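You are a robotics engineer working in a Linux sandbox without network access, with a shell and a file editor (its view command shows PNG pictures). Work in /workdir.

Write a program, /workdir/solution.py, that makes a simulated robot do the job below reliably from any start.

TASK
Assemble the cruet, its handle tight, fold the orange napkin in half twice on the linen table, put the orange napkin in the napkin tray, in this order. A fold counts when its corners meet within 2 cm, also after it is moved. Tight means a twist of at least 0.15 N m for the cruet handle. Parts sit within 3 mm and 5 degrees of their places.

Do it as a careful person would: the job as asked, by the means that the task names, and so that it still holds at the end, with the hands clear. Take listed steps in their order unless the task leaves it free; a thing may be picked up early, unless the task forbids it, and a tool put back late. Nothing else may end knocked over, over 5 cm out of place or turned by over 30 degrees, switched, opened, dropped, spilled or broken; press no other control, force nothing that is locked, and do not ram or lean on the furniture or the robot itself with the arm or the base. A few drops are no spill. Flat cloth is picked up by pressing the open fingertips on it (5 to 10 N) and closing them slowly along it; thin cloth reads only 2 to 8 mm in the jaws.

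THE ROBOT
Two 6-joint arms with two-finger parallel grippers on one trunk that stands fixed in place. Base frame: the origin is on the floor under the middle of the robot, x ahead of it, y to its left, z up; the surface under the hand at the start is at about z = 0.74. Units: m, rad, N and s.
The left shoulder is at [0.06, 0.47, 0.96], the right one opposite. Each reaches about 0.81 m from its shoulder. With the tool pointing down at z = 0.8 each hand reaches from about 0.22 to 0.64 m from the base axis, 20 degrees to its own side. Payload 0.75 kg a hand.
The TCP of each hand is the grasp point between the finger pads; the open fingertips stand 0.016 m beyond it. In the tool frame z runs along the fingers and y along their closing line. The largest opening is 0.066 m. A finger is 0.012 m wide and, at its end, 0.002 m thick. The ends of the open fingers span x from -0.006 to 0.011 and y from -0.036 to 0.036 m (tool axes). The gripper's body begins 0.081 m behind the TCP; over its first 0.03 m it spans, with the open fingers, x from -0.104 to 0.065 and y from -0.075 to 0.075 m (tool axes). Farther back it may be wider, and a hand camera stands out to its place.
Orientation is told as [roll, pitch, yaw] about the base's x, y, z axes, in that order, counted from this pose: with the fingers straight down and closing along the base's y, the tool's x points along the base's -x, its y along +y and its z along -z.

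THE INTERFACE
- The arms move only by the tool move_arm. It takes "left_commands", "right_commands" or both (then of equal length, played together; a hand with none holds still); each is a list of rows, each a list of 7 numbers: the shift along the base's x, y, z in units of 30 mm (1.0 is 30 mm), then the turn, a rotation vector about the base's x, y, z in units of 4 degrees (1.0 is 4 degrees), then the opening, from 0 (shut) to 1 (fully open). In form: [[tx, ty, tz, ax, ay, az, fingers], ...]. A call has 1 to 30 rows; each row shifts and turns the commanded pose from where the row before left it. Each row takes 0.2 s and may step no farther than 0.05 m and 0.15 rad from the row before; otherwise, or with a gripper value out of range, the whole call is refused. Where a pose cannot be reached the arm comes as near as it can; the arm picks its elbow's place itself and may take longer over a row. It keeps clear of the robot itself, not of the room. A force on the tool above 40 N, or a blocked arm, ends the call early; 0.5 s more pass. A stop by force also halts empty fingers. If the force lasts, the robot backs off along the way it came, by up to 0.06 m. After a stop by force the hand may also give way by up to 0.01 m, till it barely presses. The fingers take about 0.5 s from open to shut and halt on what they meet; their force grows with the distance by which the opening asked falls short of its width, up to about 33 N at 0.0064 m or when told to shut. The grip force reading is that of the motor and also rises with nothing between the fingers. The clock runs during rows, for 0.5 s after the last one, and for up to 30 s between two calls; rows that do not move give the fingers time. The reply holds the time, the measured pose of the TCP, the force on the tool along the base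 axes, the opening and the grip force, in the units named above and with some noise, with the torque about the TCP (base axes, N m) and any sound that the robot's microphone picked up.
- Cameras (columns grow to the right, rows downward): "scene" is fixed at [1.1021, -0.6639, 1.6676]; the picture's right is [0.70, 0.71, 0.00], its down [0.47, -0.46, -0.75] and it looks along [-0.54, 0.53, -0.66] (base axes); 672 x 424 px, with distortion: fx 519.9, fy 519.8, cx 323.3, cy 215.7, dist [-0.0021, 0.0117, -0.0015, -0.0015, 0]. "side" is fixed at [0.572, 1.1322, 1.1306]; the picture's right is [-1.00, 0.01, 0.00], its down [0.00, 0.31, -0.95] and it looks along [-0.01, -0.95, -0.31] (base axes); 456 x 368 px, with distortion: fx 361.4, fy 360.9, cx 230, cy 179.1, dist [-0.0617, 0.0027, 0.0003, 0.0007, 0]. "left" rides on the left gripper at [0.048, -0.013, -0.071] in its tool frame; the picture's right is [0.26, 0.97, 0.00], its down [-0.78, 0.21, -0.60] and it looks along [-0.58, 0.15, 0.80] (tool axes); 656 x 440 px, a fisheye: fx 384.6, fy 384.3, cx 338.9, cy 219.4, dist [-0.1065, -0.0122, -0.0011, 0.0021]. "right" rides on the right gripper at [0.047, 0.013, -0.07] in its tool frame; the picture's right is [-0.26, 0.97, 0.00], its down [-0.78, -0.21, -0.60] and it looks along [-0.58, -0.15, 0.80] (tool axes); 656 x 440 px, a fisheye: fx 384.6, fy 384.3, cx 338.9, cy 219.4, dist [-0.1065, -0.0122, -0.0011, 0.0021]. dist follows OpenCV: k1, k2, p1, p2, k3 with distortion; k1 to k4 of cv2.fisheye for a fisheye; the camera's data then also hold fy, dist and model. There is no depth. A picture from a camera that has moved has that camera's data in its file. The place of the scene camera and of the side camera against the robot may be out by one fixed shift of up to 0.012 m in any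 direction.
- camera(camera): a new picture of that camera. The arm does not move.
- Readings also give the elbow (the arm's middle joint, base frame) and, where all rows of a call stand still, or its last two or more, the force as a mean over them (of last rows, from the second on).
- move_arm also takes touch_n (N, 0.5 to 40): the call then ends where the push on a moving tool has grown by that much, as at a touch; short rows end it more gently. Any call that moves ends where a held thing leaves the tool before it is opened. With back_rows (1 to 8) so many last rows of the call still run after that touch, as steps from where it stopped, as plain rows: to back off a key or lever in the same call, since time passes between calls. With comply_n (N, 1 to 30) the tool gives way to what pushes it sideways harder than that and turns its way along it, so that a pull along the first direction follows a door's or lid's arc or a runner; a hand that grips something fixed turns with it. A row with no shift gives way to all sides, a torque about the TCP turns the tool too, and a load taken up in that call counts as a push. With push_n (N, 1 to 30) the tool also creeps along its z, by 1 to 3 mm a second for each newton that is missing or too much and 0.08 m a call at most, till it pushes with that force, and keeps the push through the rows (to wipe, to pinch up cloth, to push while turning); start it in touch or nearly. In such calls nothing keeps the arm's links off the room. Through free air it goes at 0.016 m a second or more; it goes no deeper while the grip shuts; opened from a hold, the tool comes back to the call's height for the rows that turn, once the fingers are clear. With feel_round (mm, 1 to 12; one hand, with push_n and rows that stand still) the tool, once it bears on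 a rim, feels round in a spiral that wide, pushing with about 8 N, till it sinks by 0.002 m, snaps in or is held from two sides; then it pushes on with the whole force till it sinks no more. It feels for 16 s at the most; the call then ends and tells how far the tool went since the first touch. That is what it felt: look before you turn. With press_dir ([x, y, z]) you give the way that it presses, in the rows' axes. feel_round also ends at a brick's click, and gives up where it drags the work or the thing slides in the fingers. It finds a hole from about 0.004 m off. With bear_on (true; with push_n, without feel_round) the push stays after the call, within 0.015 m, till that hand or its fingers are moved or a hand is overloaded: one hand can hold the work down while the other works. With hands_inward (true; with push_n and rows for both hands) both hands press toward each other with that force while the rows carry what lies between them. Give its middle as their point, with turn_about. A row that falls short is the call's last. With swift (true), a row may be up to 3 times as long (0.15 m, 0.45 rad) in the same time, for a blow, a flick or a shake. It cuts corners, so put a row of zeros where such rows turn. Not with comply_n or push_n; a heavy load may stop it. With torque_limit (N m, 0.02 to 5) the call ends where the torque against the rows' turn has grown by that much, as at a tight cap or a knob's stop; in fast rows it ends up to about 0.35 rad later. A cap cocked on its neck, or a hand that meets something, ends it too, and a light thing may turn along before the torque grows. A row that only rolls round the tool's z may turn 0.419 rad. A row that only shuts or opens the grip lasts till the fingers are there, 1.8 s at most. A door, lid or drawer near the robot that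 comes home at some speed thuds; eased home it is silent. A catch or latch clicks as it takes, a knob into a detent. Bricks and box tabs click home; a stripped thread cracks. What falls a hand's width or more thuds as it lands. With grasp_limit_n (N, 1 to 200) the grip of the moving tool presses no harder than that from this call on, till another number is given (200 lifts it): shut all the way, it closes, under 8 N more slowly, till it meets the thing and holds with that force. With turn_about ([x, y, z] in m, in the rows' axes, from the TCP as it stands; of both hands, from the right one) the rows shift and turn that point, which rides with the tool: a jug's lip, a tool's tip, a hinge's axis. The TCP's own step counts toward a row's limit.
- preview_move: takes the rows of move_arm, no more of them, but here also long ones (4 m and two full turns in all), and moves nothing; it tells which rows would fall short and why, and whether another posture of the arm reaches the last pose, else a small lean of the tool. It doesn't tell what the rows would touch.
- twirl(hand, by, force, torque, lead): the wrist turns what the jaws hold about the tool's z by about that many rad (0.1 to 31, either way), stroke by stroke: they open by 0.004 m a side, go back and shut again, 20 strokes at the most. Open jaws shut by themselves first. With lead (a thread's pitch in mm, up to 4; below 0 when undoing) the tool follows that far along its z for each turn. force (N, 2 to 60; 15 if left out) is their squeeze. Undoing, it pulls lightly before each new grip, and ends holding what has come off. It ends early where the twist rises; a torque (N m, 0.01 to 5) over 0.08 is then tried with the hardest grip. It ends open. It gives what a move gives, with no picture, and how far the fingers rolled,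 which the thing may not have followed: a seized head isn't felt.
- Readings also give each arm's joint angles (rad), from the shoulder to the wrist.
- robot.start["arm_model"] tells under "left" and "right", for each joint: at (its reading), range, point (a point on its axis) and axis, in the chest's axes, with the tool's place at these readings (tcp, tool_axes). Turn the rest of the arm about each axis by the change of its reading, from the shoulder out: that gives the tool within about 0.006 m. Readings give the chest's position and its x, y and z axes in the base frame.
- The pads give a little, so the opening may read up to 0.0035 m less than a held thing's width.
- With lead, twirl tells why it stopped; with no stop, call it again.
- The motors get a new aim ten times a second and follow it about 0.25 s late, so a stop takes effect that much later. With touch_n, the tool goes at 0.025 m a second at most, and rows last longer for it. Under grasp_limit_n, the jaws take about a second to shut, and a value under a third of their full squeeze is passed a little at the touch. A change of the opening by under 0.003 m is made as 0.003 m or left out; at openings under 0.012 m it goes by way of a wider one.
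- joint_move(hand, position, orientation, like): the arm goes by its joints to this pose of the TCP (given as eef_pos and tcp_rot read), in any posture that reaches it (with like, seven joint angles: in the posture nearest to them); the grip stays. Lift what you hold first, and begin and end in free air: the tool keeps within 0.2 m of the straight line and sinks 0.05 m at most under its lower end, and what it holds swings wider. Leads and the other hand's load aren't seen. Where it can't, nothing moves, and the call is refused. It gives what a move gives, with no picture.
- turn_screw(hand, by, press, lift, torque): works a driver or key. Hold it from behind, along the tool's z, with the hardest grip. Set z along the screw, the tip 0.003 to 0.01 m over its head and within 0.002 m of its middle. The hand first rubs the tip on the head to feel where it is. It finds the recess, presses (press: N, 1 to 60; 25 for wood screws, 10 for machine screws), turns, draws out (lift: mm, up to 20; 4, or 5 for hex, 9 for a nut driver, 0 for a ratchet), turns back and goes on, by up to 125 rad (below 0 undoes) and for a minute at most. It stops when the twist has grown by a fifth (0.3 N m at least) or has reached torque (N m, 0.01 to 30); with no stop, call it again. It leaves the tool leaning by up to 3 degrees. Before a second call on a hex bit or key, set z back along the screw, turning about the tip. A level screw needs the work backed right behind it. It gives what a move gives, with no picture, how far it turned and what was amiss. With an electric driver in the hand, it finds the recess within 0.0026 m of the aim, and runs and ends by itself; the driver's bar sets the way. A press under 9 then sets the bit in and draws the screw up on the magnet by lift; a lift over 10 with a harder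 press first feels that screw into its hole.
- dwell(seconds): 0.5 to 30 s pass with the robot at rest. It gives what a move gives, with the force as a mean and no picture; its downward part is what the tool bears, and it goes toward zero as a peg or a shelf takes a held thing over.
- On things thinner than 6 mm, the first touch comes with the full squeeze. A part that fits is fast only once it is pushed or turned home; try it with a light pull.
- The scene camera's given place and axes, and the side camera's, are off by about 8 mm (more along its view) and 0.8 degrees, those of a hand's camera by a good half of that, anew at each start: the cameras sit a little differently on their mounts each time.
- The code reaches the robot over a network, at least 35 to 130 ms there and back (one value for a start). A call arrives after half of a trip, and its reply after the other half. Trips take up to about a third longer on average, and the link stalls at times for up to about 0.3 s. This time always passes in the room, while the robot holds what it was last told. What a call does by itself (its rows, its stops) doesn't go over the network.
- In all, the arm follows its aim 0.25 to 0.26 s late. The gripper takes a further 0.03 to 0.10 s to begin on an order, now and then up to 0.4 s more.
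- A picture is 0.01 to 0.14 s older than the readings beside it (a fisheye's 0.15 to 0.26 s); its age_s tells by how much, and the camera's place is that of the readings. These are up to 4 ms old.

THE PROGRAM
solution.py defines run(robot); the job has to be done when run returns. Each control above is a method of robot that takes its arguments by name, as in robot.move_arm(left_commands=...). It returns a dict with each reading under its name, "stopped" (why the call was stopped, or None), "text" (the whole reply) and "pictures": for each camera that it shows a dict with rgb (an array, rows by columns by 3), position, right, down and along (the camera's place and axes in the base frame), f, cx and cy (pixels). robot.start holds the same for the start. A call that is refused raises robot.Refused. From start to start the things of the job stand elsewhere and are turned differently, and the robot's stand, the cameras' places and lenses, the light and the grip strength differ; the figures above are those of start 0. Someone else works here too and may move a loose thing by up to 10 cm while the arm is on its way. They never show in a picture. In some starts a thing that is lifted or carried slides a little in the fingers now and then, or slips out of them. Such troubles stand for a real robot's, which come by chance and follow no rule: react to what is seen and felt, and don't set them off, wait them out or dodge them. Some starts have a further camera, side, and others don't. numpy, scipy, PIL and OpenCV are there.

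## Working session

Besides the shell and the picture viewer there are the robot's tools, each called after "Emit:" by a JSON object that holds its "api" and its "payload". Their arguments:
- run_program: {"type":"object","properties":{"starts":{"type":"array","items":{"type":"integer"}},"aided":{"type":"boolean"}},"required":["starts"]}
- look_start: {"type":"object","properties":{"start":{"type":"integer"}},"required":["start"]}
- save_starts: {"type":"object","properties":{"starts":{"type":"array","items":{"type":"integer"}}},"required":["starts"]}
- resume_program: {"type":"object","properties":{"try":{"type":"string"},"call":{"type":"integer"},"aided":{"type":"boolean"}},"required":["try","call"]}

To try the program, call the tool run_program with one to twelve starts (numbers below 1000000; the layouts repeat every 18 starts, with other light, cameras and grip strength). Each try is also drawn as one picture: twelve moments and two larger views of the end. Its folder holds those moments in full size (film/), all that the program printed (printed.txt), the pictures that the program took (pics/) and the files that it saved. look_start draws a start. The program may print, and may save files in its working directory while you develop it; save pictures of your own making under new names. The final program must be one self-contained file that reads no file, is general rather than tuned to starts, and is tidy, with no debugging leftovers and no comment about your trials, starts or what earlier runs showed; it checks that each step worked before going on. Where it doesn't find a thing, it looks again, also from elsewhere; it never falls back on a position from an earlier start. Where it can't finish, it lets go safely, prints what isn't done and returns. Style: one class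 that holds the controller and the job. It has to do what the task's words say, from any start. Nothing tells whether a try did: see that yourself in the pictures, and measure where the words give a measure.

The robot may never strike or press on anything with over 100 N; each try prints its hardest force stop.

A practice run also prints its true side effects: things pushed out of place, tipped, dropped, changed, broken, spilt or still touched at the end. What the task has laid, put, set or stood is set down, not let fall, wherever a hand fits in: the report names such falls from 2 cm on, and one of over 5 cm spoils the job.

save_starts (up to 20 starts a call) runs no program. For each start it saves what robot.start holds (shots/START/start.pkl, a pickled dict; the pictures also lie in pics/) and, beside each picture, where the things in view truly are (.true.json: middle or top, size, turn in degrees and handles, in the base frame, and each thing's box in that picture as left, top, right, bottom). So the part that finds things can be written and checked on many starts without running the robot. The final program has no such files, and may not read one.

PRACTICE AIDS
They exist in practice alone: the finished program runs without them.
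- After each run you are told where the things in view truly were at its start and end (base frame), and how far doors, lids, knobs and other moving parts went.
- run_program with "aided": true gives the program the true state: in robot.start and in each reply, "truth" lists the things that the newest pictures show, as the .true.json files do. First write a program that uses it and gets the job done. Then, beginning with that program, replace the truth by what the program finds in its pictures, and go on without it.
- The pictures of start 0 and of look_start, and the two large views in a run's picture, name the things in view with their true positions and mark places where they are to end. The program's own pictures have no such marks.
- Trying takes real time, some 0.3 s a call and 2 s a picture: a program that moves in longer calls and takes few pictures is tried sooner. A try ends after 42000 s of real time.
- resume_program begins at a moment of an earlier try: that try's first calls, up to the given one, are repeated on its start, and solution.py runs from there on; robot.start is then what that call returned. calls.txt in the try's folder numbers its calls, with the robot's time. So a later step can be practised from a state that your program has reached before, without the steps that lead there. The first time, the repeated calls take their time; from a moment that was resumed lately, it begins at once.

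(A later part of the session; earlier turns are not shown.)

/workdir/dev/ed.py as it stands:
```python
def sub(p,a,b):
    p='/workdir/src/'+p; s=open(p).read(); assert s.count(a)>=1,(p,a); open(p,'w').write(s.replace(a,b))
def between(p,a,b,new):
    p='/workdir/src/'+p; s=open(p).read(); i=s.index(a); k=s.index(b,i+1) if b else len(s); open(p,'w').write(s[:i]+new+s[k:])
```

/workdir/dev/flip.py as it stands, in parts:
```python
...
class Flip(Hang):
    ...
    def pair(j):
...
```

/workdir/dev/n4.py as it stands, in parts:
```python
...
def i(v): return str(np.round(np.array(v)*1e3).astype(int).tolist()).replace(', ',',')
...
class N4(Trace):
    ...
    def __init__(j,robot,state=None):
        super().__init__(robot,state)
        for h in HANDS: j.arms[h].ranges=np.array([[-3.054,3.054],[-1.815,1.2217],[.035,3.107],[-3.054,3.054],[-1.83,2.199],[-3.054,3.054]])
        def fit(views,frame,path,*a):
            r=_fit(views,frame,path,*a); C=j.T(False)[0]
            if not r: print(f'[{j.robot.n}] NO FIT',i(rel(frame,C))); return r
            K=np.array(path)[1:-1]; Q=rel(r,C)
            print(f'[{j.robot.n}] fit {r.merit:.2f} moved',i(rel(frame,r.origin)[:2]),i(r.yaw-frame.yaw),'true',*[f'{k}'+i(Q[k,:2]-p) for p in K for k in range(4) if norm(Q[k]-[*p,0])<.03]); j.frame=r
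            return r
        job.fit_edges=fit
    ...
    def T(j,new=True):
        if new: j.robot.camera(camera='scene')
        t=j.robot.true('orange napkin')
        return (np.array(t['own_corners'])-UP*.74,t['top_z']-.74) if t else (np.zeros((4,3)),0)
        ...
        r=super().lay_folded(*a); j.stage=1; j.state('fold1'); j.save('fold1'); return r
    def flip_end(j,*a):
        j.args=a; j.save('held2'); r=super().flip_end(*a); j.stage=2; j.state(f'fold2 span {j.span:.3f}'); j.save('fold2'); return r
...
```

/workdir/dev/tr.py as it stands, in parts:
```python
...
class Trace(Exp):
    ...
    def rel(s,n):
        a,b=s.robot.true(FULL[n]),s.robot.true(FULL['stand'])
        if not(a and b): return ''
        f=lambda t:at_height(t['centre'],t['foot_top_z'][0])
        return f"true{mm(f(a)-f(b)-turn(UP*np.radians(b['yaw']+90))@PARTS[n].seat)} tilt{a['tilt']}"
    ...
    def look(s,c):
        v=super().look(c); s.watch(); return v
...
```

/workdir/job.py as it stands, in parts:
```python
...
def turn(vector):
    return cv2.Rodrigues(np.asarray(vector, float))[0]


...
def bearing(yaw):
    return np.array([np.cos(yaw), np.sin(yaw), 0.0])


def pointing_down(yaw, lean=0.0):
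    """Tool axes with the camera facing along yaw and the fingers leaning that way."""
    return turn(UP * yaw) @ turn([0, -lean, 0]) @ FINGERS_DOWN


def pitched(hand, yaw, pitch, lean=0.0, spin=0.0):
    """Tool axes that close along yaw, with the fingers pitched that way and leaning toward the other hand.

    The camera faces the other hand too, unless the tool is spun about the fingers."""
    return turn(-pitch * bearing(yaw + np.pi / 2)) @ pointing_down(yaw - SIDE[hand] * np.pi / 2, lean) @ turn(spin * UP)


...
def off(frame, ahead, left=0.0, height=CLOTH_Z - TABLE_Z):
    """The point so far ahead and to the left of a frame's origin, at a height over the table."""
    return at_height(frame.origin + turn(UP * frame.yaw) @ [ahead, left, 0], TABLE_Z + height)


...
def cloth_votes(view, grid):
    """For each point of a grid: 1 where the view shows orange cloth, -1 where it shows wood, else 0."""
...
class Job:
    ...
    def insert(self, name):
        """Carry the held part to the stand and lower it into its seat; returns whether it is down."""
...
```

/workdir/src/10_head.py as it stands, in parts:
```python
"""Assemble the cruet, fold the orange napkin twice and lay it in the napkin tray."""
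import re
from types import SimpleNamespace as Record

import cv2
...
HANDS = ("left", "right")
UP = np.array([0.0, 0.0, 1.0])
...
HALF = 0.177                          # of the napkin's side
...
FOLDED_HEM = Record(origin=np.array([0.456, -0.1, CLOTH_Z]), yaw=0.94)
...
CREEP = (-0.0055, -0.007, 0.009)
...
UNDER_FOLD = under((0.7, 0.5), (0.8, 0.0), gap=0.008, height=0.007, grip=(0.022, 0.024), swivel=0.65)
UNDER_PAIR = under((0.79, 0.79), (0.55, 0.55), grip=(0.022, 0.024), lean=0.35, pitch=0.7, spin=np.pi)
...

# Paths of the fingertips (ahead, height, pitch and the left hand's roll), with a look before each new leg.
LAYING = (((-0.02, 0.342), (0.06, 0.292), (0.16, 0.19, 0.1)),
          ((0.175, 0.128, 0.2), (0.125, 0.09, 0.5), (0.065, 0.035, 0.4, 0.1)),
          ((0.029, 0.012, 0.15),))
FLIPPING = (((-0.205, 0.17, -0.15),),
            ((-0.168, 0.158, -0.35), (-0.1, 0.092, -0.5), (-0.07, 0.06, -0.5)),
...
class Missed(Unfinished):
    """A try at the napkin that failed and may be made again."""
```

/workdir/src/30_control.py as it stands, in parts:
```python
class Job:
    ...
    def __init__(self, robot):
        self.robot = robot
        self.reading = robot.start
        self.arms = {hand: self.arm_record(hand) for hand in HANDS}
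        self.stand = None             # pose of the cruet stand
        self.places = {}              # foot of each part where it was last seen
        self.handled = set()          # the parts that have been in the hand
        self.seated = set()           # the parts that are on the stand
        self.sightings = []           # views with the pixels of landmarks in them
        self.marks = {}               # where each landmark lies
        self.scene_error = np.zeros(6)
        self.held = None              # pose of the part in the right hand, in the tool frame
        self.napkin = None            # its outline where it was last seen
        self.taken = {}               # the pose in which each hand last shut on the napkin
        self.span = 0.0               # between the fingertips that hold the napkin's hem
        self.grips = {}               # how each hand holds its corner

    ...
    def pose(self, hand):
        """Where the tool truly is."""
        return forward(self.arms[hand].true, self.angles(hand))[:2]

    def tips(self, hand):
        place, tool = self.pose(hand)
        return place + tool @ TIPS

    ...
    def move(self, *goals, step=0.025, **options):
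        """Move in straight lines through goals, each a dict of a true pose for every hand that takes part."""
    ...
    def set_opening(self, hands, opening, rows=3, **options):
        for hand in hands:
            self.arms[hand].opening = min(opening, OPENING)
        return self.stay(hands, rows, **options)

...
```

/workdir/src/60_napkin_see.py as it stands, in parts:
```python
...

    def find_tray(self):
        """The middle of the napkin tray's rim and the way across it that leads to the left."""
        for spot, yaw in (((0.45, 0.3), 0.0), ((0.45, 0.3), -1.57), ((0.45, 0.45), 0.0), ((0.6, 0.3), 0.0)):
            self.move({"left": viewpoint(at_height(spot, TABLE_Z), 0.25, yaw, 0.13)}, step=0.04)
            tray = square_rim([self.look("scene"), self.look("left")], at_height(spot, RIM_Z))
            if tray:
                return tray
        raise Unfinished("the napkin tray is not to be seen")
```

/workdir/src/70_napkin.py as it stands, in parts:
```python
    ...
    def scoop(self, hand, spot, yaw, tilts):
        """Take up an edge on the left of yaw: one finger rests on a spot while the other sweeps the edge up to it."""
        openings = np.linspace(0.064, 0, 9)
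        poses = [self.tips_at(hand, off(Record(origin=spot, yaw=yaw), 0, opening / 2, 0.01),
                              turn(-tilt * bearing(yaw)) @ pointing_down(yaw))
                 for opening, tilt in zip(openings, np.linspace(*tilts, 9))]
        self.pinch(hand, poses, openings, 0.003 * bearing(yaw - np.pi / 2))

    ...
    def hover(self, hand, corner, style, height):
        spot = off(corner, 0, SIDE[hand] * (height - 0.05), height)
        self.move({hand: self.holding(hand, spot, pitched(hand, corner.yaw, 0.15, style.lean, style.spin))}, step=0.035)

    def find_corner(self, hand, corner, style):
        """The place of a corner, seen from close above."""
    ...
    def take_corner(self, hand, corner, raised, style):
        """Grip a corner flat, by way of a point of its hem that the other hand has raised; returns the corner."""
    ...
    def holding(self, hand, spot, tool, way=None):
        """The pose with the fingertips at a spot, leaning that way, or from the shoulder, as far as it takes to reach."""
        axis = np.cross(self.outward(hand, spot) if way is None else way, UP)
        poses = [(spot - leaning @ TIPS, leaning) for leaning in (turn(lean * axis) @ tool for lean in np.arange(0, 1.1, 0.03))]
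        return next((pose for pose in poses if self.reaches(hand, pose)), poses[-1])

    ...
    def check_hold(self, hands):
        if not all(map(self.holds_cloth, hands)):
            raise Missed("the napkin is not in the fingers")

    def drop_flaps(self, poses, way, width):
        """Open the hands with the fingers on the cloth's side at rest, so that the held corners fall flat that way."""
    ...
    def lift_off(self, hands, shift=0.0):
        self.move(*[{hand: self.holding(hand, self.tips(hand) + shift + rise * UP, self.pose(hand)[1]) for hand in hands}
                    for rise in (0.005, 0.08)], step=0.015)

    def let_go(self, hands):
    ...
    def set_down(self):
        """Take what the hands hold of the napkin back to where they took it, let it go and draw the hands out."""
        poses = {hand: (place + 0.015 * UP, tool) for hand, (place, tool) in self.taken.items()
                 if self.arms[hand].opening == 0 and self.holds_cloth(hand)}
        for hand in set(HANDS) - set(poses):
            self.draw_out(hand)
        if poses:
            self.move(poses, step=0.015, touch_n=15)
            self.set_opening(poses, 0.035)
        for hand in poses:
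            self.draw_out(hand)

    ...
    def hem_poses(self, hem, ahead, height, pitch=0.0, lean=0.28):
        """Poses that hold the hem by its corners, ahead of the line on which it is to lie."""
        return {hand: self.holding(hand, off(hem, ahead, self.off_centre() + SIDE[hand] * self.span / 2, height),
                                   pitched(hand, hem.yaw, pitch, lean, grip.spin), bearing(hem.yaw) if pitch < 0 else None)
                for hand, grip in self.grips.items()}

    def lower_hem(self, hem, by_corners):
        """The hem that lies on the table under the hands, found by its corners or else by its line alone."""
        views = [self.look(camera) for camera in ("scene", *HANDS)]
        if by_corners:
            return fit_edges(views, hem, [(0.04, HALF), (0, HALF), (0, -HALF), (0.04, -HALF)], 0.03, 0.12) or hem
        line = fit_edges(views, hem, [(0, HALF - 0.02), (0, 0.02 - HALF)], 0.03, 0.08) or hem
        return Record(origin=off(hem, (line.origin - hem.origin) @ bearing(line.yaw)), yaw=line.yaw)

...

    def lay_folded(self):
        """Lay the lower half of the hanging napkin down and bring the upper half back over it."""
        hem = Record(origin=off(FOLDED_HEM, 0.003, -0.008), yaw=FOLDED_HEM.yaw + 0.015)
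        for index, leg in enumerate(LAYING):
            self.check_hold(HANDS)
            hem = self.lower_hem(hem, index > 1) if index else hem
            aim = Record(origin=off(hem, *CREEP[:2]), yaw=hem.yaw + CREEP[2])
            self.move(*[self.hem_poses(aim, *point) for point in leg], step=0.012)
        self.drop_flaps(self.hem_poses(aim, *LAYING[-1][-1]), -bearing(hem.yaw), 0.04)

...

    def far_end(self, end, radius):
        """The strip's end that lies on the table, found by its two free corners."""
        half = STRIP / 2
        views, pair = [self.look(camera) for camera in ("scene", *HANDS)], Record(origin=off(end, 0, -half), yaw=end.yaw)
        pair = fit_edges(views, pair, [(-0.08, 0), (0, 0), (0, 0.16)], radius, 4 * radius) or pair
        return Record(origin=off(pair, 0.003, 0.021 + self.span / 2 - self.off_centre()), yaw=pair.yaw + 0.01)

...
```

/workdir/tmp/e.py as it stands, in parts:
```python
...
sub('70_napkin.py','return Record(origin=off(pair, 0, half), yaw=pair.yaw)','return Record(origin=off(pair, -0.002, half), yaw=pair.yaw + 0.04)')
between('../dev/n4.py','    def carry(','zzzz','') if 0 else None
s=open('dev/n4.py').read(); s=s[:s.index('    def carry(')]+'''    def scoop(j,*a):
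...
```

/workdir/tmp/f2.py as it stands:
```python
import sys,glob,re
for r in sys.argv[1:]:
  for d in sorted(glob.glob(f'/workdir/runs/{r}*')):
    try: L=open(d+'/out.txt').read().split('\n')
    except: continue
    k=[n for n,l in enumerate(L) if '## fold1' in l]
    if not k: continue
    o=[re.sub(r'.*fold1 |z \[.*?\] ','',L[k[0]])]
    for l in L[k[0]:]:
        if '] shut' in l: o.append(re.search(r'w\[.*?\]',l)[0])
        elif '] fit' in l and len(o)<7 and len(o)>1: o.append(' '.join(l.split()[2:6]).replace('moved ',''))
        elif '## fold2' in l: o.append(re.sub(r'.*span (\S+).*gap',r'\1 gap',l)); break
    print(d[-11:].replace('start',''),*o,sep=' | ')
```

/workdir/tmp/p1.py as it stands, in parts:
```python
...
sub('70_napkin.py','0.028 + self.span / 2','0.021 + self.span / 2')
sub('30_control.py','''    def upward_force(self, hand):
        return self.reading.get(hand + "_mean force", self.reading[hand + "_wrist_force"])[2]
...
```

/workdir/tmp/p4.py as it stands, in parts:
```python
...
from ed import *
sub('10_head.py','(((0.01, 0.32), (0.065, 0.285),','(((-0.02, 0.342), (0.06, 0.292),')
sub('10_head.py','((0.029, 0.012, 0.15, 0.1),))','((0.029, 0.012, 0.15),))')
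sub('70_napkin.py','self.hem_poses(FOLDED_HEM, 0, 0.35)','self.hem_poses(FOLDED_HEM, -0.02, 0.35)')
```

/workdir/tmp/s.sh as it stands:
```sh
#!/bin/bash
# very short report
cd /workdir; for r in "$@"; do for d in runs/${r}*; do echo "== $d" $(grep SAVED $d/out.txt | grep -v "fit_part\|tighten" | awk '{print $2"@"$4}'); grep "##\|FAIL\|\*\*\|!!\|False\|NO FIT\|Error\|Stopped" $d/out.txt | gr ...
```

View /workdir/tmp/m.png

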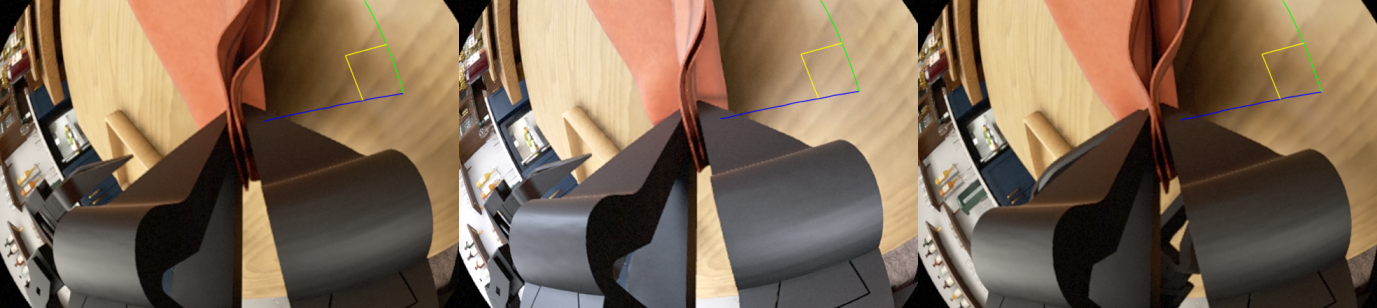

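```bash
cd /workdir && python3 - <<'E'
import sys; sys.path.insert(0,'dev')
from ed import *
between('70_napkin.py','    def lay_folded(self):','    def far_end(','''    def lay_leg(self, hem, leg):
        """Lead the held hem along a leg that is aimed at the lower hem; returns the last poses."""
        aim = Record(origin=off(hem, *CREEP[:2]), yaw=hem.yaw + CREEP[2])
        path = [self.hem_poses(aim, *point) for point in leg]
        self.move(*path, step=0.012)
        self.check_hold(HANDS)
        return path[-1]

    def lay_folded(self):
        """Lay the lower half of the hanging napkin down and bring the upper half back, anew if that drags it along."""
        hem = Record(origin=off(FOLDED_HEM, 0.003, -0.008), yaw=FOLDED_HEM.yaw + 0.015)
        self.lay_leg(hem, LAYING_OUT)
        hem = self.lower_hem(hem, by_corners=False)
        for leg in (LAYING_BACK, LAYING_ANEW, LAYING_ANEW):
            self.lay_leg(hem, leg)
            before = self.lower_hem(hem)
            poses = self.lay_leg(before, LAYING_DOWN)
            limit = Record(origin=off(before, -0.014), yaw=before.yaw)
            hem = self.lower_hem(limit)
            if all((off(hem, 0, left) - limit.origin) @ bearing(limit.yaw) > -0.001 for left in (-HALF, HALF)):
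                break
        self.drop_flaps(poses, -bearing(before.yaw), 0.04)

    def take_pair(self, fold, pair):
        """The left hand scoops up the fold and raises the strip's end for the right to grip its two open corners."""
        fold.origin, (depth, tilts) = self.find_corner("left", fold, UNDER_PAIR), next(self.bites)
        self.scoop("left", off(fold, 0.017, -depth), fold.yaw, tilts)
        top, tool = off(fold, 0.023, -0.016 - depth, 0.058), turn(-0.8 * bearing(fold.yaw)) @ pointing_down(fold.yaw)
        self.move({"left": self.holding("left", top, tool)}, step=0.015)
        self.check_lifted("left", off(fold, 0.012, -0.04), off(fold, 0.012, -0.075))
        pair.origin = self.take_corner("right", pair, top - 0.02 * bearing(fold.yaw), UNDER_FOLD).origin

    def take_fold(self, fold, pair):
        """The left hand lets the fold go and grips its corner flat, by way of the hem that the right now raises."""
        tool = pitched("right", pair.yaw + UNDER_FOLD.slants[1] + UNDER_FOLD.swivel, 0.7, 0.0, -0.1)
        poses = {"left": self.holding("left", off(fold, 0.015, -0.055, 0.04), self.pose("left")[1])}
        self.move({"right": self.holding("right", off(pair, *UNDER_FOLD.grip, 0.02), tool), **poses}, step=0.01)
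        self.drop_flaps(poses, bearing(fold.yaw + np.pi / 2), 0.05)
        fold = Record(origin=off(fold, -0.015, -0.01), yaw=fold.yaw)
        self.hover("left", fold, UNDER_PAIR, 0.08)
        self.move({"right": self.holding("right", off(pair, 0.024, 0.046, 0.06), tool)}, step=0.01)
        self.check_lifted("right", off(pair, 0.025, 0.015), off(pair, 0.025, 0.045))
        self.take_corner("left", fold, off(pair, 0.004, 0.046), UNDER_PAIR)

''')
sub('70_napkin.py','def lower_hem(self, hem, by_corners):','def lower_hem(self, hem, by_corners=True):')
sub('70_napkin.py','(place + 0.015 * UP, tool) for hand, (place, tool) in self.taken','(place + 0.025 * UP, tool) for hand, (place, tool) in self.taken')
sub('70_napkin.py','''step=0.015, touch_n=15)
            self.set_opening(poses, 0.035)''','''step=0.015)
            self.set_opening(poses, 0.055)''')
sub('60_napkin_see.py','    def find_tray(self):','''    def check_lifted(self, hand, start, end):
        """See that no layer has stayed on the table along a line from which the napkin was raised."""
        if np.mean(cloth_votes(self.look(hand), np.linspace(start, end, 20)[None]) > 0) > 0.4:
            raise Missed("a layer of the napkin has stayed on the table")

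    def find_tray(self):''')
sub('30_control.py','''        self.grips = {} ''','''        self.bites = cycle(BITES)     # how the fold is scooped up next
        self.grips = {} ''')
sub('10_head.py','import re\n','import re\nfrom itertools import cycle\n')
between('10_head.py','LAYING = (','FLIPPING','''LAYING_OUT = ((-0.02, 0.342), (0.06, 0.292), (0.16, 0.19, 0.1))
LAYING_BACK = ((0.175, 0.128, 0.2), (0.125, 0.09, 0.5), (0.065, 0.035, 0.4, 0.1))
LAYING_ANEW = ((0.1, 0.085, 0.4), (0.165, 0.16, 0.15), (0.165, 0.135, 0.2), (0.12, 0.1, 0.5), (0.065, 0.043, 0.4, 0.1))
LAYING_DOWN = ((0.029, 0.012, 0.15),)
''')
sub('10_head.py','''
# Paths of the fingertips''','''
# Depths and tilts with which the first fold is scooped up, one after the other until both layers come.
BITES = ((0.048, (0.0, 0.03)), (0.056, (0.02, 0.02)))

# Paths of the fingertips''')
s=open('dev/n4.py').read()
s=s.replace("        super().__init__(robot,state)\n","        super().__init__(robot,state); j.bites=cycle(BITES)\n")
s=s.replace("    def flip_end(j,*a):",'''    def lay_leg(j,hem,leg):
        j.leg=leg
        if leg is job.LAYING_ANEW: print(f'[{j.robot.n}] FAIL anew',i(rel(j.frame,j.T(False)[0])))
        return super().lay_leg(hem,leg)
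    def lower_hem(j,*a,**k):
        V=[]; look=j.look; j.look=lambda c:V.append(look(c)) or V[-1]
        try: h=super().lower_hem(*a,**k)
        finally: del j.look
        A=np.arange(.13,.23,.001)
        if j.leg is job.LAYING_DOWN: print('   ## creep',i(rel(a[0],np.array([off(h,0,y) for y in (HALF,-HALF)]))[:,0]-.014),'fold at',i([A[cloth_votes(v,np.array([[off(h,x,y,.004) for x in A]]))[0]>0].max(initial=0) for v,y in zip(V[1:],(.15,-.15))]),'tips',*[i(rel(h,j.tips(x))[:2]) for x in HANDS])
        return h
    def flip_end(j,*a):''')
open('dev/n4.py','w').write(s)
E
./build.sh; grep -n "def save" -A6 dev/exp.py; grep -n "bread\|def watch" -A3 dev/tr.py | head -30; cat rep.sh
```

```text
16:    def save(s,tag):
17-        pickle.dump(dict({k:v for k,v in vars(s).items() if k not in('robot','sightings') and not callable(v)},n=s.robot.n,sightings=[]),open(f'{tag}.pkl','wb')); print('SAVED',tag,'call',s.robot.n)
18-    def calibrate_arms(s):
19-        r=super().calibrate_arms(); print('calib',r,*[np.degrees(a.read.rest-a.true.rest).round(1) for a in s.arms.values()],[(v.camera[0],len(n)) for v,n,_ in s.sightings]); return r
20-    def sh(s,l,hands=HANDS):
21-        r=s.reading
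22-        print(f'[{s.robot.n}]',l,'t',r['t'],r['stopped'] or '',*[f"{h[0].upper()} {s.pose(h)[0]} F{r[h+'_wrist_force']} w{r[h+'_grip_width']} g{r[h+'_grasp_force']}" for h in hands],
19:    def watch(s):
20-        for t in s.robot.truth or []:
21-            if 'centre' in t:
22-                c=np.array(t['centre']); o=s.last.get(t['name'])
#!/bin/bash
# rep.sh RUN : short report
cd /workdir; for d in runs/$1*; do echo == $d; grep -v 'SAVED\|sight_held.*True\|fit_part\|insert.*True\|pick.*True\|sits.*True\|^calib 1.0\|torque grew' $d/out.txt | grep -v "^  File\|^    \|^Traceback" | cut -c1-170 | head -${2:-14} | awk '/twist/{printf "%s ",$4; next}{print}'; done
```

```bash
cd /workdir && cat dev/tr.py; sed -i "s/            if 'centre' in t:$/            if 'centre' in t and 'bread' not in t['name']:/" dev/tr.py; sed -i "s/k not in('robot','sightings')/k not in('robot','sightings','bites')/" dev/exp.py; cat > solution.py <<'E'
import sys; sys.path[:0]=['/workdir/dev']
from n4 import *
job.LAYING_BACK=((0.182, 0.12, 0.2), (0.125, 0.075, 0.5), (0.065, 0.025, 0.4, 0.1))
def run(robot): N4(robot).run()
E
```

```text
"""Exp with a trace of the job's steps (out.txt) and of true movements of things"""
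from exp import *
import job,traceback,time
FULL=dict(column='cruet column',handle='cruet handle',mustard='mustard pot',oregano='oregano pot',pepper='pepper pot',salt='salt pot',stand='cruet stand')
def mm(v): return '('+' '.join(f'{x*1000:.1f}' for x in v)+')'
def short(x):
    if isinstance(x,(bool,np.bool_,str,int)) or x is None: return str(x)[:70]
    if isinstance(x,(float,np.floating)): return f'{x:.3f}'
    if isinstance(x,np.ndarray) and x.shape==(3,): return mm(x)
    if isinstance(x,Record) and hasattr(x,'support'): return f'fit{mm(x.place)} s{x.support:.2f} n{x.count} c{getattr(x,"colour",0):.2f}'
    return ''
class Trace(Exp):
    last={}; depth=0
    def rel(s,n):
        a,b=s.robot.true(FULL[n]),s.robot.true(FULL['stand'])
        if not(a and b): return ''
        f=lambda t:at_height(t['centre'],t['foot_top_z'][0])
        return f"true{mm(f(a)-f(b)-turn(UP*np.radians(b['yaw']+90))@PARTS[n].seat)} tilt{a['tilt']}"
    def watch(s):
        for t in s.robot.truth or []:
            if 'centre' in t:
                c=np.array(t['centre']); o=s.last.get(t['name'])
                if o is None or norm(c-o[0])>.012 or abs(t.get('tilt',0)-o[1])>4:
                    if o is not None and (t['name'] not in s.busy or abs(t.get('tilt',0)-o[1])>4): print(f'  !! [{s.robot.n}]',t['name'],mm(o[0]),'->',mm(c),t.get('yaw'),'tilt',t.get('tilt'))
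                    s.last[t['name']]=c,t.get('tilt',0)
    busy=()
    def play(s,*a,**k):
        r=super().play(*a,**k)
        extra=[x for x in s.reading['text'].split('\n') if not x.startswith(('left_','right_','chest','t:','left joints allow','right joints allow','stop'))]
        if r or extra: print(f'  ** [{s.robot.n}]',(r or '')[:110],*extra)
        s.watch(); return r
    def look(s,c):
        v=super().look(c); s.watch(); return v
    def search_part(s,*a):
        s.lastfit=super().search_part(*a); return s.lastfit
def traced(name,extra=None,save=False):
    def f(s,*a,**k):
        n0=s.robot.n
        if save: s.save(f'{name}{n0}')
        if name=='insert': s.busy=(FULL[a[0]],)
        r=getattr(super(Trace,s),name)(*a,**k)
        if name=='sits': s.busy=()
        print(f'[{n0}-{s.robot.n}]',name,*filter(None,map(short,a)),'->',short(r),extra(s,*a) if extra else ''); return r
    setattr(Trace,name,f)
traced('pick',lambda s,n:f'w{s.width("right")} {short(s.lastfit)}'); traced('insert',lambda s,n:mm(s.held_pose()[0]-s.seat(n))); traced('put_back'); traced('wiggle'); traced('take_stock')
traced('sight_held',lambda s,v,n:f'held{mm(s.held[0])} pitch{np.degrees(s.held[1][0,2]):.1f} seen{mm(s.held_pose()[0]-s.seat(n))} {s.rel(n)}')
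traced('sits',lambda s,n:f'seen{mm(s.places[n]-s.seat(n))} {s.rel(n)}')
traced('is_down'); traced('turn_handle',lambda s,*a:f'w{s.width("right")}'); traced('tighten',lambda s:(s.look('right') and 0,s.rel('handle'),[(t['centre'],t['yaw']) for t in map(s.robot.true,('cruet handle','cruet stand')) if t]),save=True)
traced('fit_part',save=True)
```

Emit:
{"api": "run_program", "payload": {"starts": [20,22,26,27,28,30], "aided": true}}

```text
start 20: the program ran to its end; ended at 785 s after 487 calls; force stops 0; side effects: none; picture: runs/178_start20/film.png
truly, at the start (base frame, m): salt pot middle [0.355, -0.272, 0.775], turned -90.0 degrees; pepper pot middle [0.355, -0.342, 0.775], turned -90.0 degrees; oregano pot middle [0.433, -0.45, 0.775], turned -90.0 degrees; mustard pot middle [0.352, -0.418, 0.775], turned -90.0 degrees; cruet column middle [0.5, -0.45, 0.771], turned -90.0 degrees; cruet handle middle [0.55, -0.42, 0.764], turned -90.0 degrees; orange napkin middle [0.46, -0.042, 0.741], its own corners [[0.285, 0.139, 0.741], [0.283, -0.217, 0.741], [0.634, -0.219, 0.741], [0.637, 0.128, 0.741]], 97% lying open; linen table top [0.545, -0.02, 0.74], turned -90.0 degrees; napkin tray top [0.445, 0.32, 0.745], turned -90.0 degrees
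truly, at the end (base frame, m): salt pot middle [0.522, -0.362, 0.787], turned -152.0 degrees; pepper pot middle [0.525, -0.295, 0.787], turned -111.0 degrees; oregano pot middle [0.458, -0.292, 0.787], turned -106.0 degrees; mustard pot middle [0.455, -0.358, 0.787], turned -67.0 degrees; cruet column middle [0.49, -0.327, 0.783], turned -100.0 degrees; cruet handle middle [0.49, -0.327, 0.831], turned -53.0 degrees; orange napkin middle [0.446, 0.304, 0.748], its own corners [[0.526, 0.216, 0.748], [0.525, 0.22, 0.746], [0.524, 0.216, 0.746], [0.521, 0.212, 0.748]], 26% lying open; linen table top [0.545, -0.02, 0.74], turned -90.0 degrees; napkin tray top [0.445, 0.32, 0.745], turned -90.0 degrees; napkin tray middle [0.445, 0.32, 0.755], turned -90.0 degrees; cruet tray middle [0.446, -0.36, 0.746], turned -90.0 degrees; cruet stand middle [0.49, -0.327, 0.783], turned -92.0 degrees

start 22: the program ran to its end; ended at 693 s after 429 calls; force stops 0; side effects: none; picture: runs/178_start22/film.png
truly, at the start (base frame, m): salt pot middle [0.355, -0.272, 0.775], turned -90.0 degrees; pepper pot middle [0.355, -0.342, 0.775], turned -90.0 degrees; oregano pot middle [0.433, -0.45, 0.775], turned -90.0 degrees; mustard pot middle [0.352, -0.418, 0.775], turned -90.0 degrees; cruet column middle [0.5, -0.45, 0.771], turned -90.0 degrees; cruet handle middle [0.55, -0.42, 0.764], turned -90.0 degrees; orange napkin middle [0.414, -0.021, 0.741], its own corners [[0.21, 0.126, 0.741], [0.27, -0.224, 0.741], [0.616, -0.164, 0.741], [0.558, 0.178, 0.741]], 98% lying open; linen table top [0.545, -0.02, 0.74], turned -90.0 degrees; napkin tray top [0.445, 0.32, 0.745], turned -90.0 degrees; cruet tray middle [0.445, -0.36, 0.746], turned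 -90.0 degrees; cruet stand middle [0.489, -0.324, 0.783], turned -90.0 degrees; napkin tray middle [0.445, 0.32, 0.755], turned -90.0 degrees
truly, at the end (base frame, m): salt pot middle [0.52, -0.354, 0.787], turned -152.0 degrees; pepper pot middle [0.523, -0.289, 0.787], turned -118.0 degrees; oregano pot middle [0.457, -0.285, 0.787], turned -108.0 degrees; mustard pot middle [0.453, -0.352, 0.787], turned -63.0 degrees; cruet column middle [0.489, -0.32, 0.783], turned -98.0 degrees; cruet handle middle [0.489, -0.32, 0.831], turned -54.0 degrees; orange napkin middle [0.439, 0.323, 0.748], its own corners [[0.527, 0.246, 0.749], [0.528, 0.243, 0.747], [0.529, 0.24, 0.746], [0.522, 0.246, 0.75]], 25% lying open; linen table top [0.545, -0.02, 0.74], turned -90.0 degrees; napkin tray top [0.445, 0.32, 0.745], turned -90.0 degrees; napkin tray middle [0.445, 0.32, 0.755], turned -90.0 degrees; cruet tray middle [0.446, -0.359, 0.746], turned -90.0 degrees; cruet stand middle [0.489, -0.32, 0.783], turned -93.0 degrees

start 26: the program ran to its end; ended at 1412 s after 536 calls; force stops 0; side effects: none; picture: runs/178_start26/film.png
truly, at the start (base frame, m): salt pot middle [0.355, -0.272, 0.775], turned -90.0 degrees; pepper pot middle [0.355, -0.342, 0.775], turned -90.0 degrees; oregano pot middle [0.433, -0.45, 0.775], turned -90.0 degrees; mustard pot middle [0.352, -0.418, 0.775], turned -90.0 degrees; cruet column middle [0.5, -0.45, 0.771], turned -90.0 degrees; cruet handle middle [0.55, -0.42, 0.764], turned -90.0 degrees; orange napkin middle [0.472, -0.046, 0.741], its own corners [[0.296, 0.134, 0.741], [0.296, -0.222, 0.741], [0.647, -0.221, 0.741], [0.647, 0.125, 0.741]], 97% lying open; linen table top [0.545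, -0.02, 0.74], turned -90.0 degrees; napkin tray top [0.445, 0.32, 0.745], turned -90.0 degrees; cruet stand middle [0.489, -0.324, 0.783], turned -90.0 degrees; cruet tray middle [0.445, -0.36, 0.746], turned -90.0 degrees; napkin tray middle [0.445, 0.32, 0.755], turned -90.0 degrees
truly, at the end (base frame, m): salt pot middle [0.521, -0.356, 0.787], turned -150.0 degrees; pepper pot middle [0.522, -0.29, 0.787], turned -106.0 degrees; oregano pot middle [0.468, -0.284, 0.786], turned -88.0 degrees; mustard pot middle [0.352, -0.418, 0.775], turned -90.0 degrees; cruet column middle [0.488, -0.324, 0.783], turned -95.0 degrees; cruet handle middle [0.55, -0.42, 0.764], turned -90.0 degrees; orange napkin middle [0.472, -0.046, 0.741], its own corners [[0.296, 0.134, 0.741], [0.296, -0.222, 0.741], [0.647, -0.221, 0.741], [0.647, 0.125, 0.741]], 97% lying open; linen table top [0.545, -0.02, 0.74], turned -90.0 degrees; napkin tray top [0.445, 0.32, 0.745], turned -90.0 degrees; napkin tray middle [0.445, 0.32, 0.755], turned -90.0 degrees; cruet tray middle [0.445, -0.36, 0.746], turned -90.0 degrees; cruet stand middle [0.488, -0.324, 0.783], turned -90.0 degrees

start 27: the program ran to its end; ended at 657 s after 420 calls; force stops 0; side effects: none; picture: runs/178_start27/film.png
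truly, at the start (base frame, m): salt pot middle [0.355, -0.272, 0.775], turned -90.0 degrees; pepper pot middle [0.355, -0.342, 0.775], turned -90.0 degrees; oregano pot middle [0.433, -0.45, 0.775], turned -90.0 degrees; mustard pot middle [0.352, -0.418, 0.775], turned -90.0 degrees; cruet column middle [0.5, -0.45, 0.771], turned -90.0 degrees; cruet handle middle [0.55, -0.42, 0.764], turned -90.0 degrees; orange napkin middle [0.502, -0.036, 0.741], its own corners [[0.314, 0.132, 0.741], [0.338, -0.223, 0.741], [0.688, -0.199, 0.741], [0.666, 0.147, 0.741]], 97% lying open; linen table top [0.545, -0.02, 0.74], turned -90.0 degrees; napkin tray top [0.445, 0.32, 0.745], turned -90.0 degrees; cruet tray middle [0.445, -0.36, 0.746], turned -90.0 degrees; cruet stand middle [0.489, -0.324, 0.783], turned -90.0 degrees
truly, at the end (base frame, m): salt pot middle [0.518, -0.363, 0.787], turned -154.0 degrees; pepper pot middle [0.523, -0.298, 0.787], turned -115.0 degrees; oregano pot middle [0.457, -0.292, 0.787], turned -109.0 degrees; mustard pot middle [0.451, -0.358, 0.787], turned -69.0 degrees; cruet column middle [0.487, -0.328, 0.783], turned -101.0 degrees; cruet handle middle [0.487, -0.328, 0.831], turned -55.0 degrees; orange napkin middle [0.454, 0.316, 0.748], its own corners [[0.548, 0.242, 0.753], [0.533, 0.229, 0.746], [0.543, 0.232, 0.746], [0.529, 0.228, 0.748]], 26% lying open; linen table top [0.545, -0.02, 0.74], turned -90.0 degrees; napkin tray top [0.445, 0.32, 0.745], turned -90.0 degrees; napkin tray middle [0.445, 0.32, 0.755], turned -90.0 degrees; cruet tray middle [0.446, -0.36, 0.746], turned -90.0 degrees; cruet stand middle [0.487, -0.328, 0.783], turned -95.0 degrees

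start 28: the program ran to its end; ended at 684 s after 416 calls; force stops 0; side effects: none; picture: runs/178_start28/film.png
truly, at the start (base frame, m): salt pot middle [0.355, -0.272, 0.775], turned -90.0 degrees; pepper pot middle [0.355, -0.342, 0.775], turned -90.0 degrees; oregano pot middle [0.433, -0.45, 0.775], turned -90.0 degrees; mustard pot middle [0.352, -0.418, 0.775], turned -90.0 degrees; cruet column middle [0.5, -0.45, 0.771], turned -90.0 degrees; cruet handle middle [0.55, -0.42, 0.764], turned -90.0 degrees; orange napkin middle [0.39, -0.033, 0.741], its own corners [[0.222, 0.154, 0.741], [0.206, -0.201, 0.741], [0.557, -0.216, 0.741], [0.573, 0.13, 0.741]], 98% lying open; linen table top [0.545, -0.02, 0.74], turned -90.0 degrees; napkin tray top [0.445, 0.32, 0.745], turned -90.0 degrees; cruet tray middle [0.445, -0.36, 0.746], turned -90.0 degrees; cruet stand middle [0.489, -0.324, 0.783], turned -90.0 degrees; napkin tray middle [0.445, 0.32, 0.755], turned -90.0 degrees
truly, at the end (base frame, m): salt pot middle [0.527, -0.354, 0.787], turned -151.0 degrees; pepper pot middle [0.529, -0.287, 0.787], turned -111.0 degrees; oregano pot middle [0.461, -0.288, 0.787], turned -111.0 degrees; mustard pot middle [0.461, -0.353, 0.787], turned -65.0 degrees; cruet column middle [0.494, -0.32, 0.783], turned -95.0 degrees; cruet handle middle [0.494, -0.32, 0.831], turned -56.0 degrees; orange napkin middle [0.452, 0.322, 0.748], its own corners [[0.537, 0.235, 0.749], [0.535, 0.24, 0.747], [0.537, 0.237, 0.746], [0.525, 0.232, 0.748]], 26% lying open; linen table top [0.545, -0.02, 0.74], turned -90.0 degrees; napkin tray top [0.445, 0.32, 0.745], turned -90.0 degrees; napkin tray middle [0.445, 0.32, 0.755], turned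 -90.0 degrees; cruet tray middle [0.447, -0.359, 0.746], turned -90.0 degrees; cruet stand middle [0.494, -0.32, 0.783], turned -90.0 degrees

start 30: the program ran to its end; ended at 743 s after 481 calls; force stops 0; side effects: none; picture: runs/178_start30/film.png
truly, at the start (base frame, m): salt pot middle [0.355, -0.272, 0.775], turned -90.0 degrees; pepper pot middle [0.355, -0.342, 0.775], turned -90.0 degrees; oregano pot middle [0.433, -0.45, 0.775], turned -90.0 degrees; mustard pot middle [0.352, -0.418, 0.775], turned -90.0 degrees; cruet column middle [0.5, -0.45, 0.771], turned -90.0 degrees; cruet handle middle [0.55, -0.42, 0.764], turned -90.0 degrees; orange napkin middle [0.491, -0.001, 0.741], its own corners [[0.323, 0.186, 0.741], [0.307, -0.169, 0.741], [0.658, -0.184, 0.741], [0.674, 0.162, 0.741]], 98% lying open; linen table top [0.545, -0.02, 0.74], turned -90.0 degrees; napkin tray top [0.445, 0.32, 0.745], turned -90.0 degrees; cruet tray middle [0.445, -0.36, 0.746], turned -90.0 degrees; cruet stand middle [0.489, -0.324, 0.783], turned -90.0 degrees
truly, at the end (base frame, m): salt pot middle [0.525, -0.355, 0.787], turned -151.0 degrees; pepper pot middle [0.525, -0.289, 0.787], turned -123.0 degrees; oregano pot middle [0.459, -0.289, 0.787], turned -105.0 degrees; mustard pot middle [0.459, -0.355, 0.787], turned -66.0 degrees; cruet column middle [0.492, -0.322, 0.783], turned -102.0 degrees; cruet handle middle [0.492, -0.322, 0.831], turned -50.0 degrees; orange napkin middle [0.44, 0.322, 0.748], its own corners [[0.53, 0.258, 0.75], [0.524, 0.231, 0.747], [0.529, 0.23, 0.746], [0.51, 0.232, 0.749]], 26% lying open; linen table top [0.545, -0.02, 0.74], turned -90.0 degrees; napkin tray top [0.445, 0.32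, 0.745], turned -90.0 degrees; napkin tray middle [0.445, 0.32, 0.755], turned -90.0 degrees; cruet tray middle [0.446, -0.359, 0.746], turned -90.0 degrees; cruet stand middle [0.492, -0.322, 0.783], turned -90.0 degrees
```

```bash
cd /workdir; HEAD=14 SKIP=oregano tmp/s.sh 178; python3 tmp/f2.py 178
```

```text
== runs/178_start20 cruet@277 take@303 two@333 hang@342 fold1@367 pair@400 held2@416 fold2@433 held4@470
  ** [49] stopped in row 5 (right hand): the force on the tool changed by as much as was asked; the commanded pose now l
  !! [49] cruet column (490 -325 851) -> (492 -324 838) -97 tilt 6
[49-50] is_down column 0.755 -> False 
  !! [51] cruet column (492 -324 838) -> (492 -320 869) -97 tilt 0
  ** [118] stopped in row 5 (right hand): the held thing left the tool; the commanded pose is now the measured one
[189-201] turn_handle (491.7 -322.9 809.4) 0.080 -> False w0.0372
[201-217] turn_handle (491.7 -322.9 809.4) 0.080 -> False w0.0368
[217-233] turn_handle (491.7 -322.9 809.4) 0.080 -> False w0.0376
[233-249] turn_handle (491.7 -322.9 809.4) 0.080 -> False w0.0372
   ## creep [-41,-30] fold at [180,180] tips [63,162] [56,-153]
[354] FAIL anew [[53,176,42],[42,-180,35],[-3,-177,1],[-5,177,1]]
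   ## creep [-9,-1] fold at [163,168] tips [33,158] [27,-157]
[367] ## fold1 0-3[-6,-7] 1-2[-1,-1] z [1,11,1,1] gap 10 top 14
[433] ## fold2 span 0.117 3-2[1,-5] 0-2[3,-3] 1-2[0,2] z [2,1,1,3] gap 7 top 22
== runs/178_start22 cruet@218 take@246 two@274 hang@282 fold1@307 pair@342 held2@358 fold2@373 held4@412
[149-161] turn_handle (486.3 -326.8 812.1) 0.080 -> False w0.0371
[161-171] turn_handle (486.3 -326.8 812.1) 0.080 -> False w0.0367
[171-182] turn_handle (486.3 -326.8 812.1) 0.080 -> False w0.0367
[182-192] turn_handle (486.3 -326.8 812.1) 0.080 -> False w0.0367
  ** [239] OOR: row 21 (row 21: joint 2 at its end (1 is at the shoulder); sho left OOR: row 21 (row 21: joint 2 at its 
   ## creep [-17,-15] fold at [190,198] tips [40,151] [37,-150]
[294] FAIL anew [[37,181,37],[29,-173,31],[3,-174,1],[4,179,1]]
   ## creep [0,-4] fold at [162,176] tips [22,147] [30,-155]
[307] ## fold1 0-3[-7,-4] 1-2[1,0] z [1,1,1,1] gap 8 top 7
[373] ## fold2 span 0.110 3-2[-1,5] 0-2[1,1] 1-2[-2,2] z [6,2,1,7] gap 8 top 22
[420] ## tray 3-2[-7,6] 0-2[-2,6] 1-2[-1,3] z [9,7,6,10] gap 10 top 26
== runs/178_start26
  ** [96] stopped in row 14 (right hand): the held thing left the tool; the commanded pose is now the measured one
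== runs/178_start27 cruet@223 take@250 two@280 hang@285 fold1@301 pair@334 held2@350 fold2@367 held4@403
[151-162] turn_handle (484.5 -326.3 810.5) 0.080 -> False w0.0374
[162-172] turn_handle (484.5 -326.3 810.5) 0.080 -> False w0.0374
[172-183] turn_handle (484.5 -326.3 810.5) 0.080 -> False w0.0366
[183-193] turn_handle (484.5 -326.3 810.5) 0.080 -> False w0.037
   ## creep [-3,1] fold at [168,193] tips [25,141] [24,-154]
[301] ## fold1 0-3[-3,5] 1-2[-6,7] z [2,1,1,1] gap 9 top 14
  ** [332] OOR meet the robot's body
[367] ## fold2 span 0.120 3-2[-11,-8] 0-2[4,4] 1-2[-10,-10] z [8,1,1,4] gap 21 top 24
[411] ## tray 3-2[-14,-4] 0-2[5,10] 1-2[-10,-3] z [13,6,6,8] gap 24 top 25
== runs/178_start28 cruet@218 take@245 two@274 hang@281 fold1@297 pair@331 held2@345 fold2@361 held4@399
[152-162] turn_handle (490.2 -321.8 812.3) 0.080 -> False w0.0371
[162-172] turn_handle (490.2 -321.8 812.3) 0.080 -> False w0.0371
[172-182] turn_handle (490.2 -321.8 812.3) 0.080 -> False w0.0367
[182-192] turn_handle (490.2 -321.8 812.3) 0.080 -> False w0.0369
   ## creep [-4,-4] fold at [164,181] tips [26,148] [31,-152]
[297] ## fold1 0-3[-3,-1] 1-2[2,4] z [1,2,1,1] gap 5 top 6
[361] ## fold2 span 0.113 3-2[-8,-13] 0-2[0,-8] 1-2[-3,0] z [3,2,1,3] gap 16 top 20
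[407] ## tray 3-2[-12,-5] 0-2[0,-2] 1-2[-2,3] z [9,7,6,8] gap 13 top 27
== runs/178_start30 cruet@264 take@292 two@325 hang@334 fold1@359 pair@393 held2@409 fold2@427 held4@464
  ** [59] stopped in row 4 (right hand): the held thing left the tool; the commanded pose is now the measured one
[58-60] insert pepper -> False (-169.4 -53.6 83.3)
[64-65] sits pepper -> False seen(-170.2 -55.2 -11.4) true(-170.3 -54.3 -12) tilt0
  ** [92] stopped in row 5 (right hand): the held thing left the tool; the commanded pose is now the measured one
[91-93] insert salt -> False (-160.6 78.4 87.7)
[97-98] sits salt -> False seen(-170.9 87.2 -9.1) true(-170.3 88.3 -12) tilt0
  ** [104] stopped in row 7 (right hand): the held thing left the tool; the commanded pose is now the measured one
[103-105] insert salt -> False (-132.3 66.5 86.3)
[109-110] sits salt -> False seen(-169.5 85.5 -12.4) true(-169.3 86.3 -12) tilt0
[192-203] turn_handle (489 -322.6 810.4) 0.080 -> False w0.0372
[203-216] turn_handle (489 -322.6 810.4) 0.080 -> False w0.037
[216-226] turn_handle (489 -322.6 810.4) 0.080 -> False w0.0368
[226-238] turn_handle (489 -322.6 810.4) 0.080 -> False w0.0368
   ## creep [-17,-4] fold at [171,169] tips [39,159] [31,-162]
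178_20 | 0-3[-6,-7] 1-2[-1,-1] gap 10 top 14 | w[32,396] | 1.11 [-4,-8] 0 | w[32,20] | 0.98 [-5,-16] 125 | w[20,20] | 0.71 [11,-33] -112 | 0.117 gap 7 top 22
178_22 | 0-3[-7,-4] 1-2[1,0] gap 8 top 7 | w[32,403] | 1.06 [-11,7] -125 | w[32,22] | 1.03 [-1,-14] 100 | w[22,22] | 1.00 [15,-18] -84 | 0.110 gap 8 top 22
178_27 | 0-3[-3,5] 1-2[-6,7] gap 9 top 14 | w[78,403] | 0.96 [-2,-12] 25 | w[74,19] | 0.78 [-6,-18] 150 | w[19,19] | 0.91 [27,-9] 0 | 0.120 gap 21 top 24
178_28 | 0-3[-3,-1] 1-2[2,4] gap 5 top 6 | w[54,405] | 1.12 [-13,-5] -75 | w[53,19] | 1.09 [-5,-3] 75 | w[20,19] | 1.09 [19,-15] -42 | 0.113 gap 16 top 20
178_30 | 0-3[-6,-4] 1-2[0,-1] gap 7 top 5 | w[84,402] | 1.15 [-5,-12] 50 | w[22,22] | 0.93 [-1,-20] 150 | w[22,22] | 1.05 [24,-11] -42 | 0.130 gap 27 top 21
```

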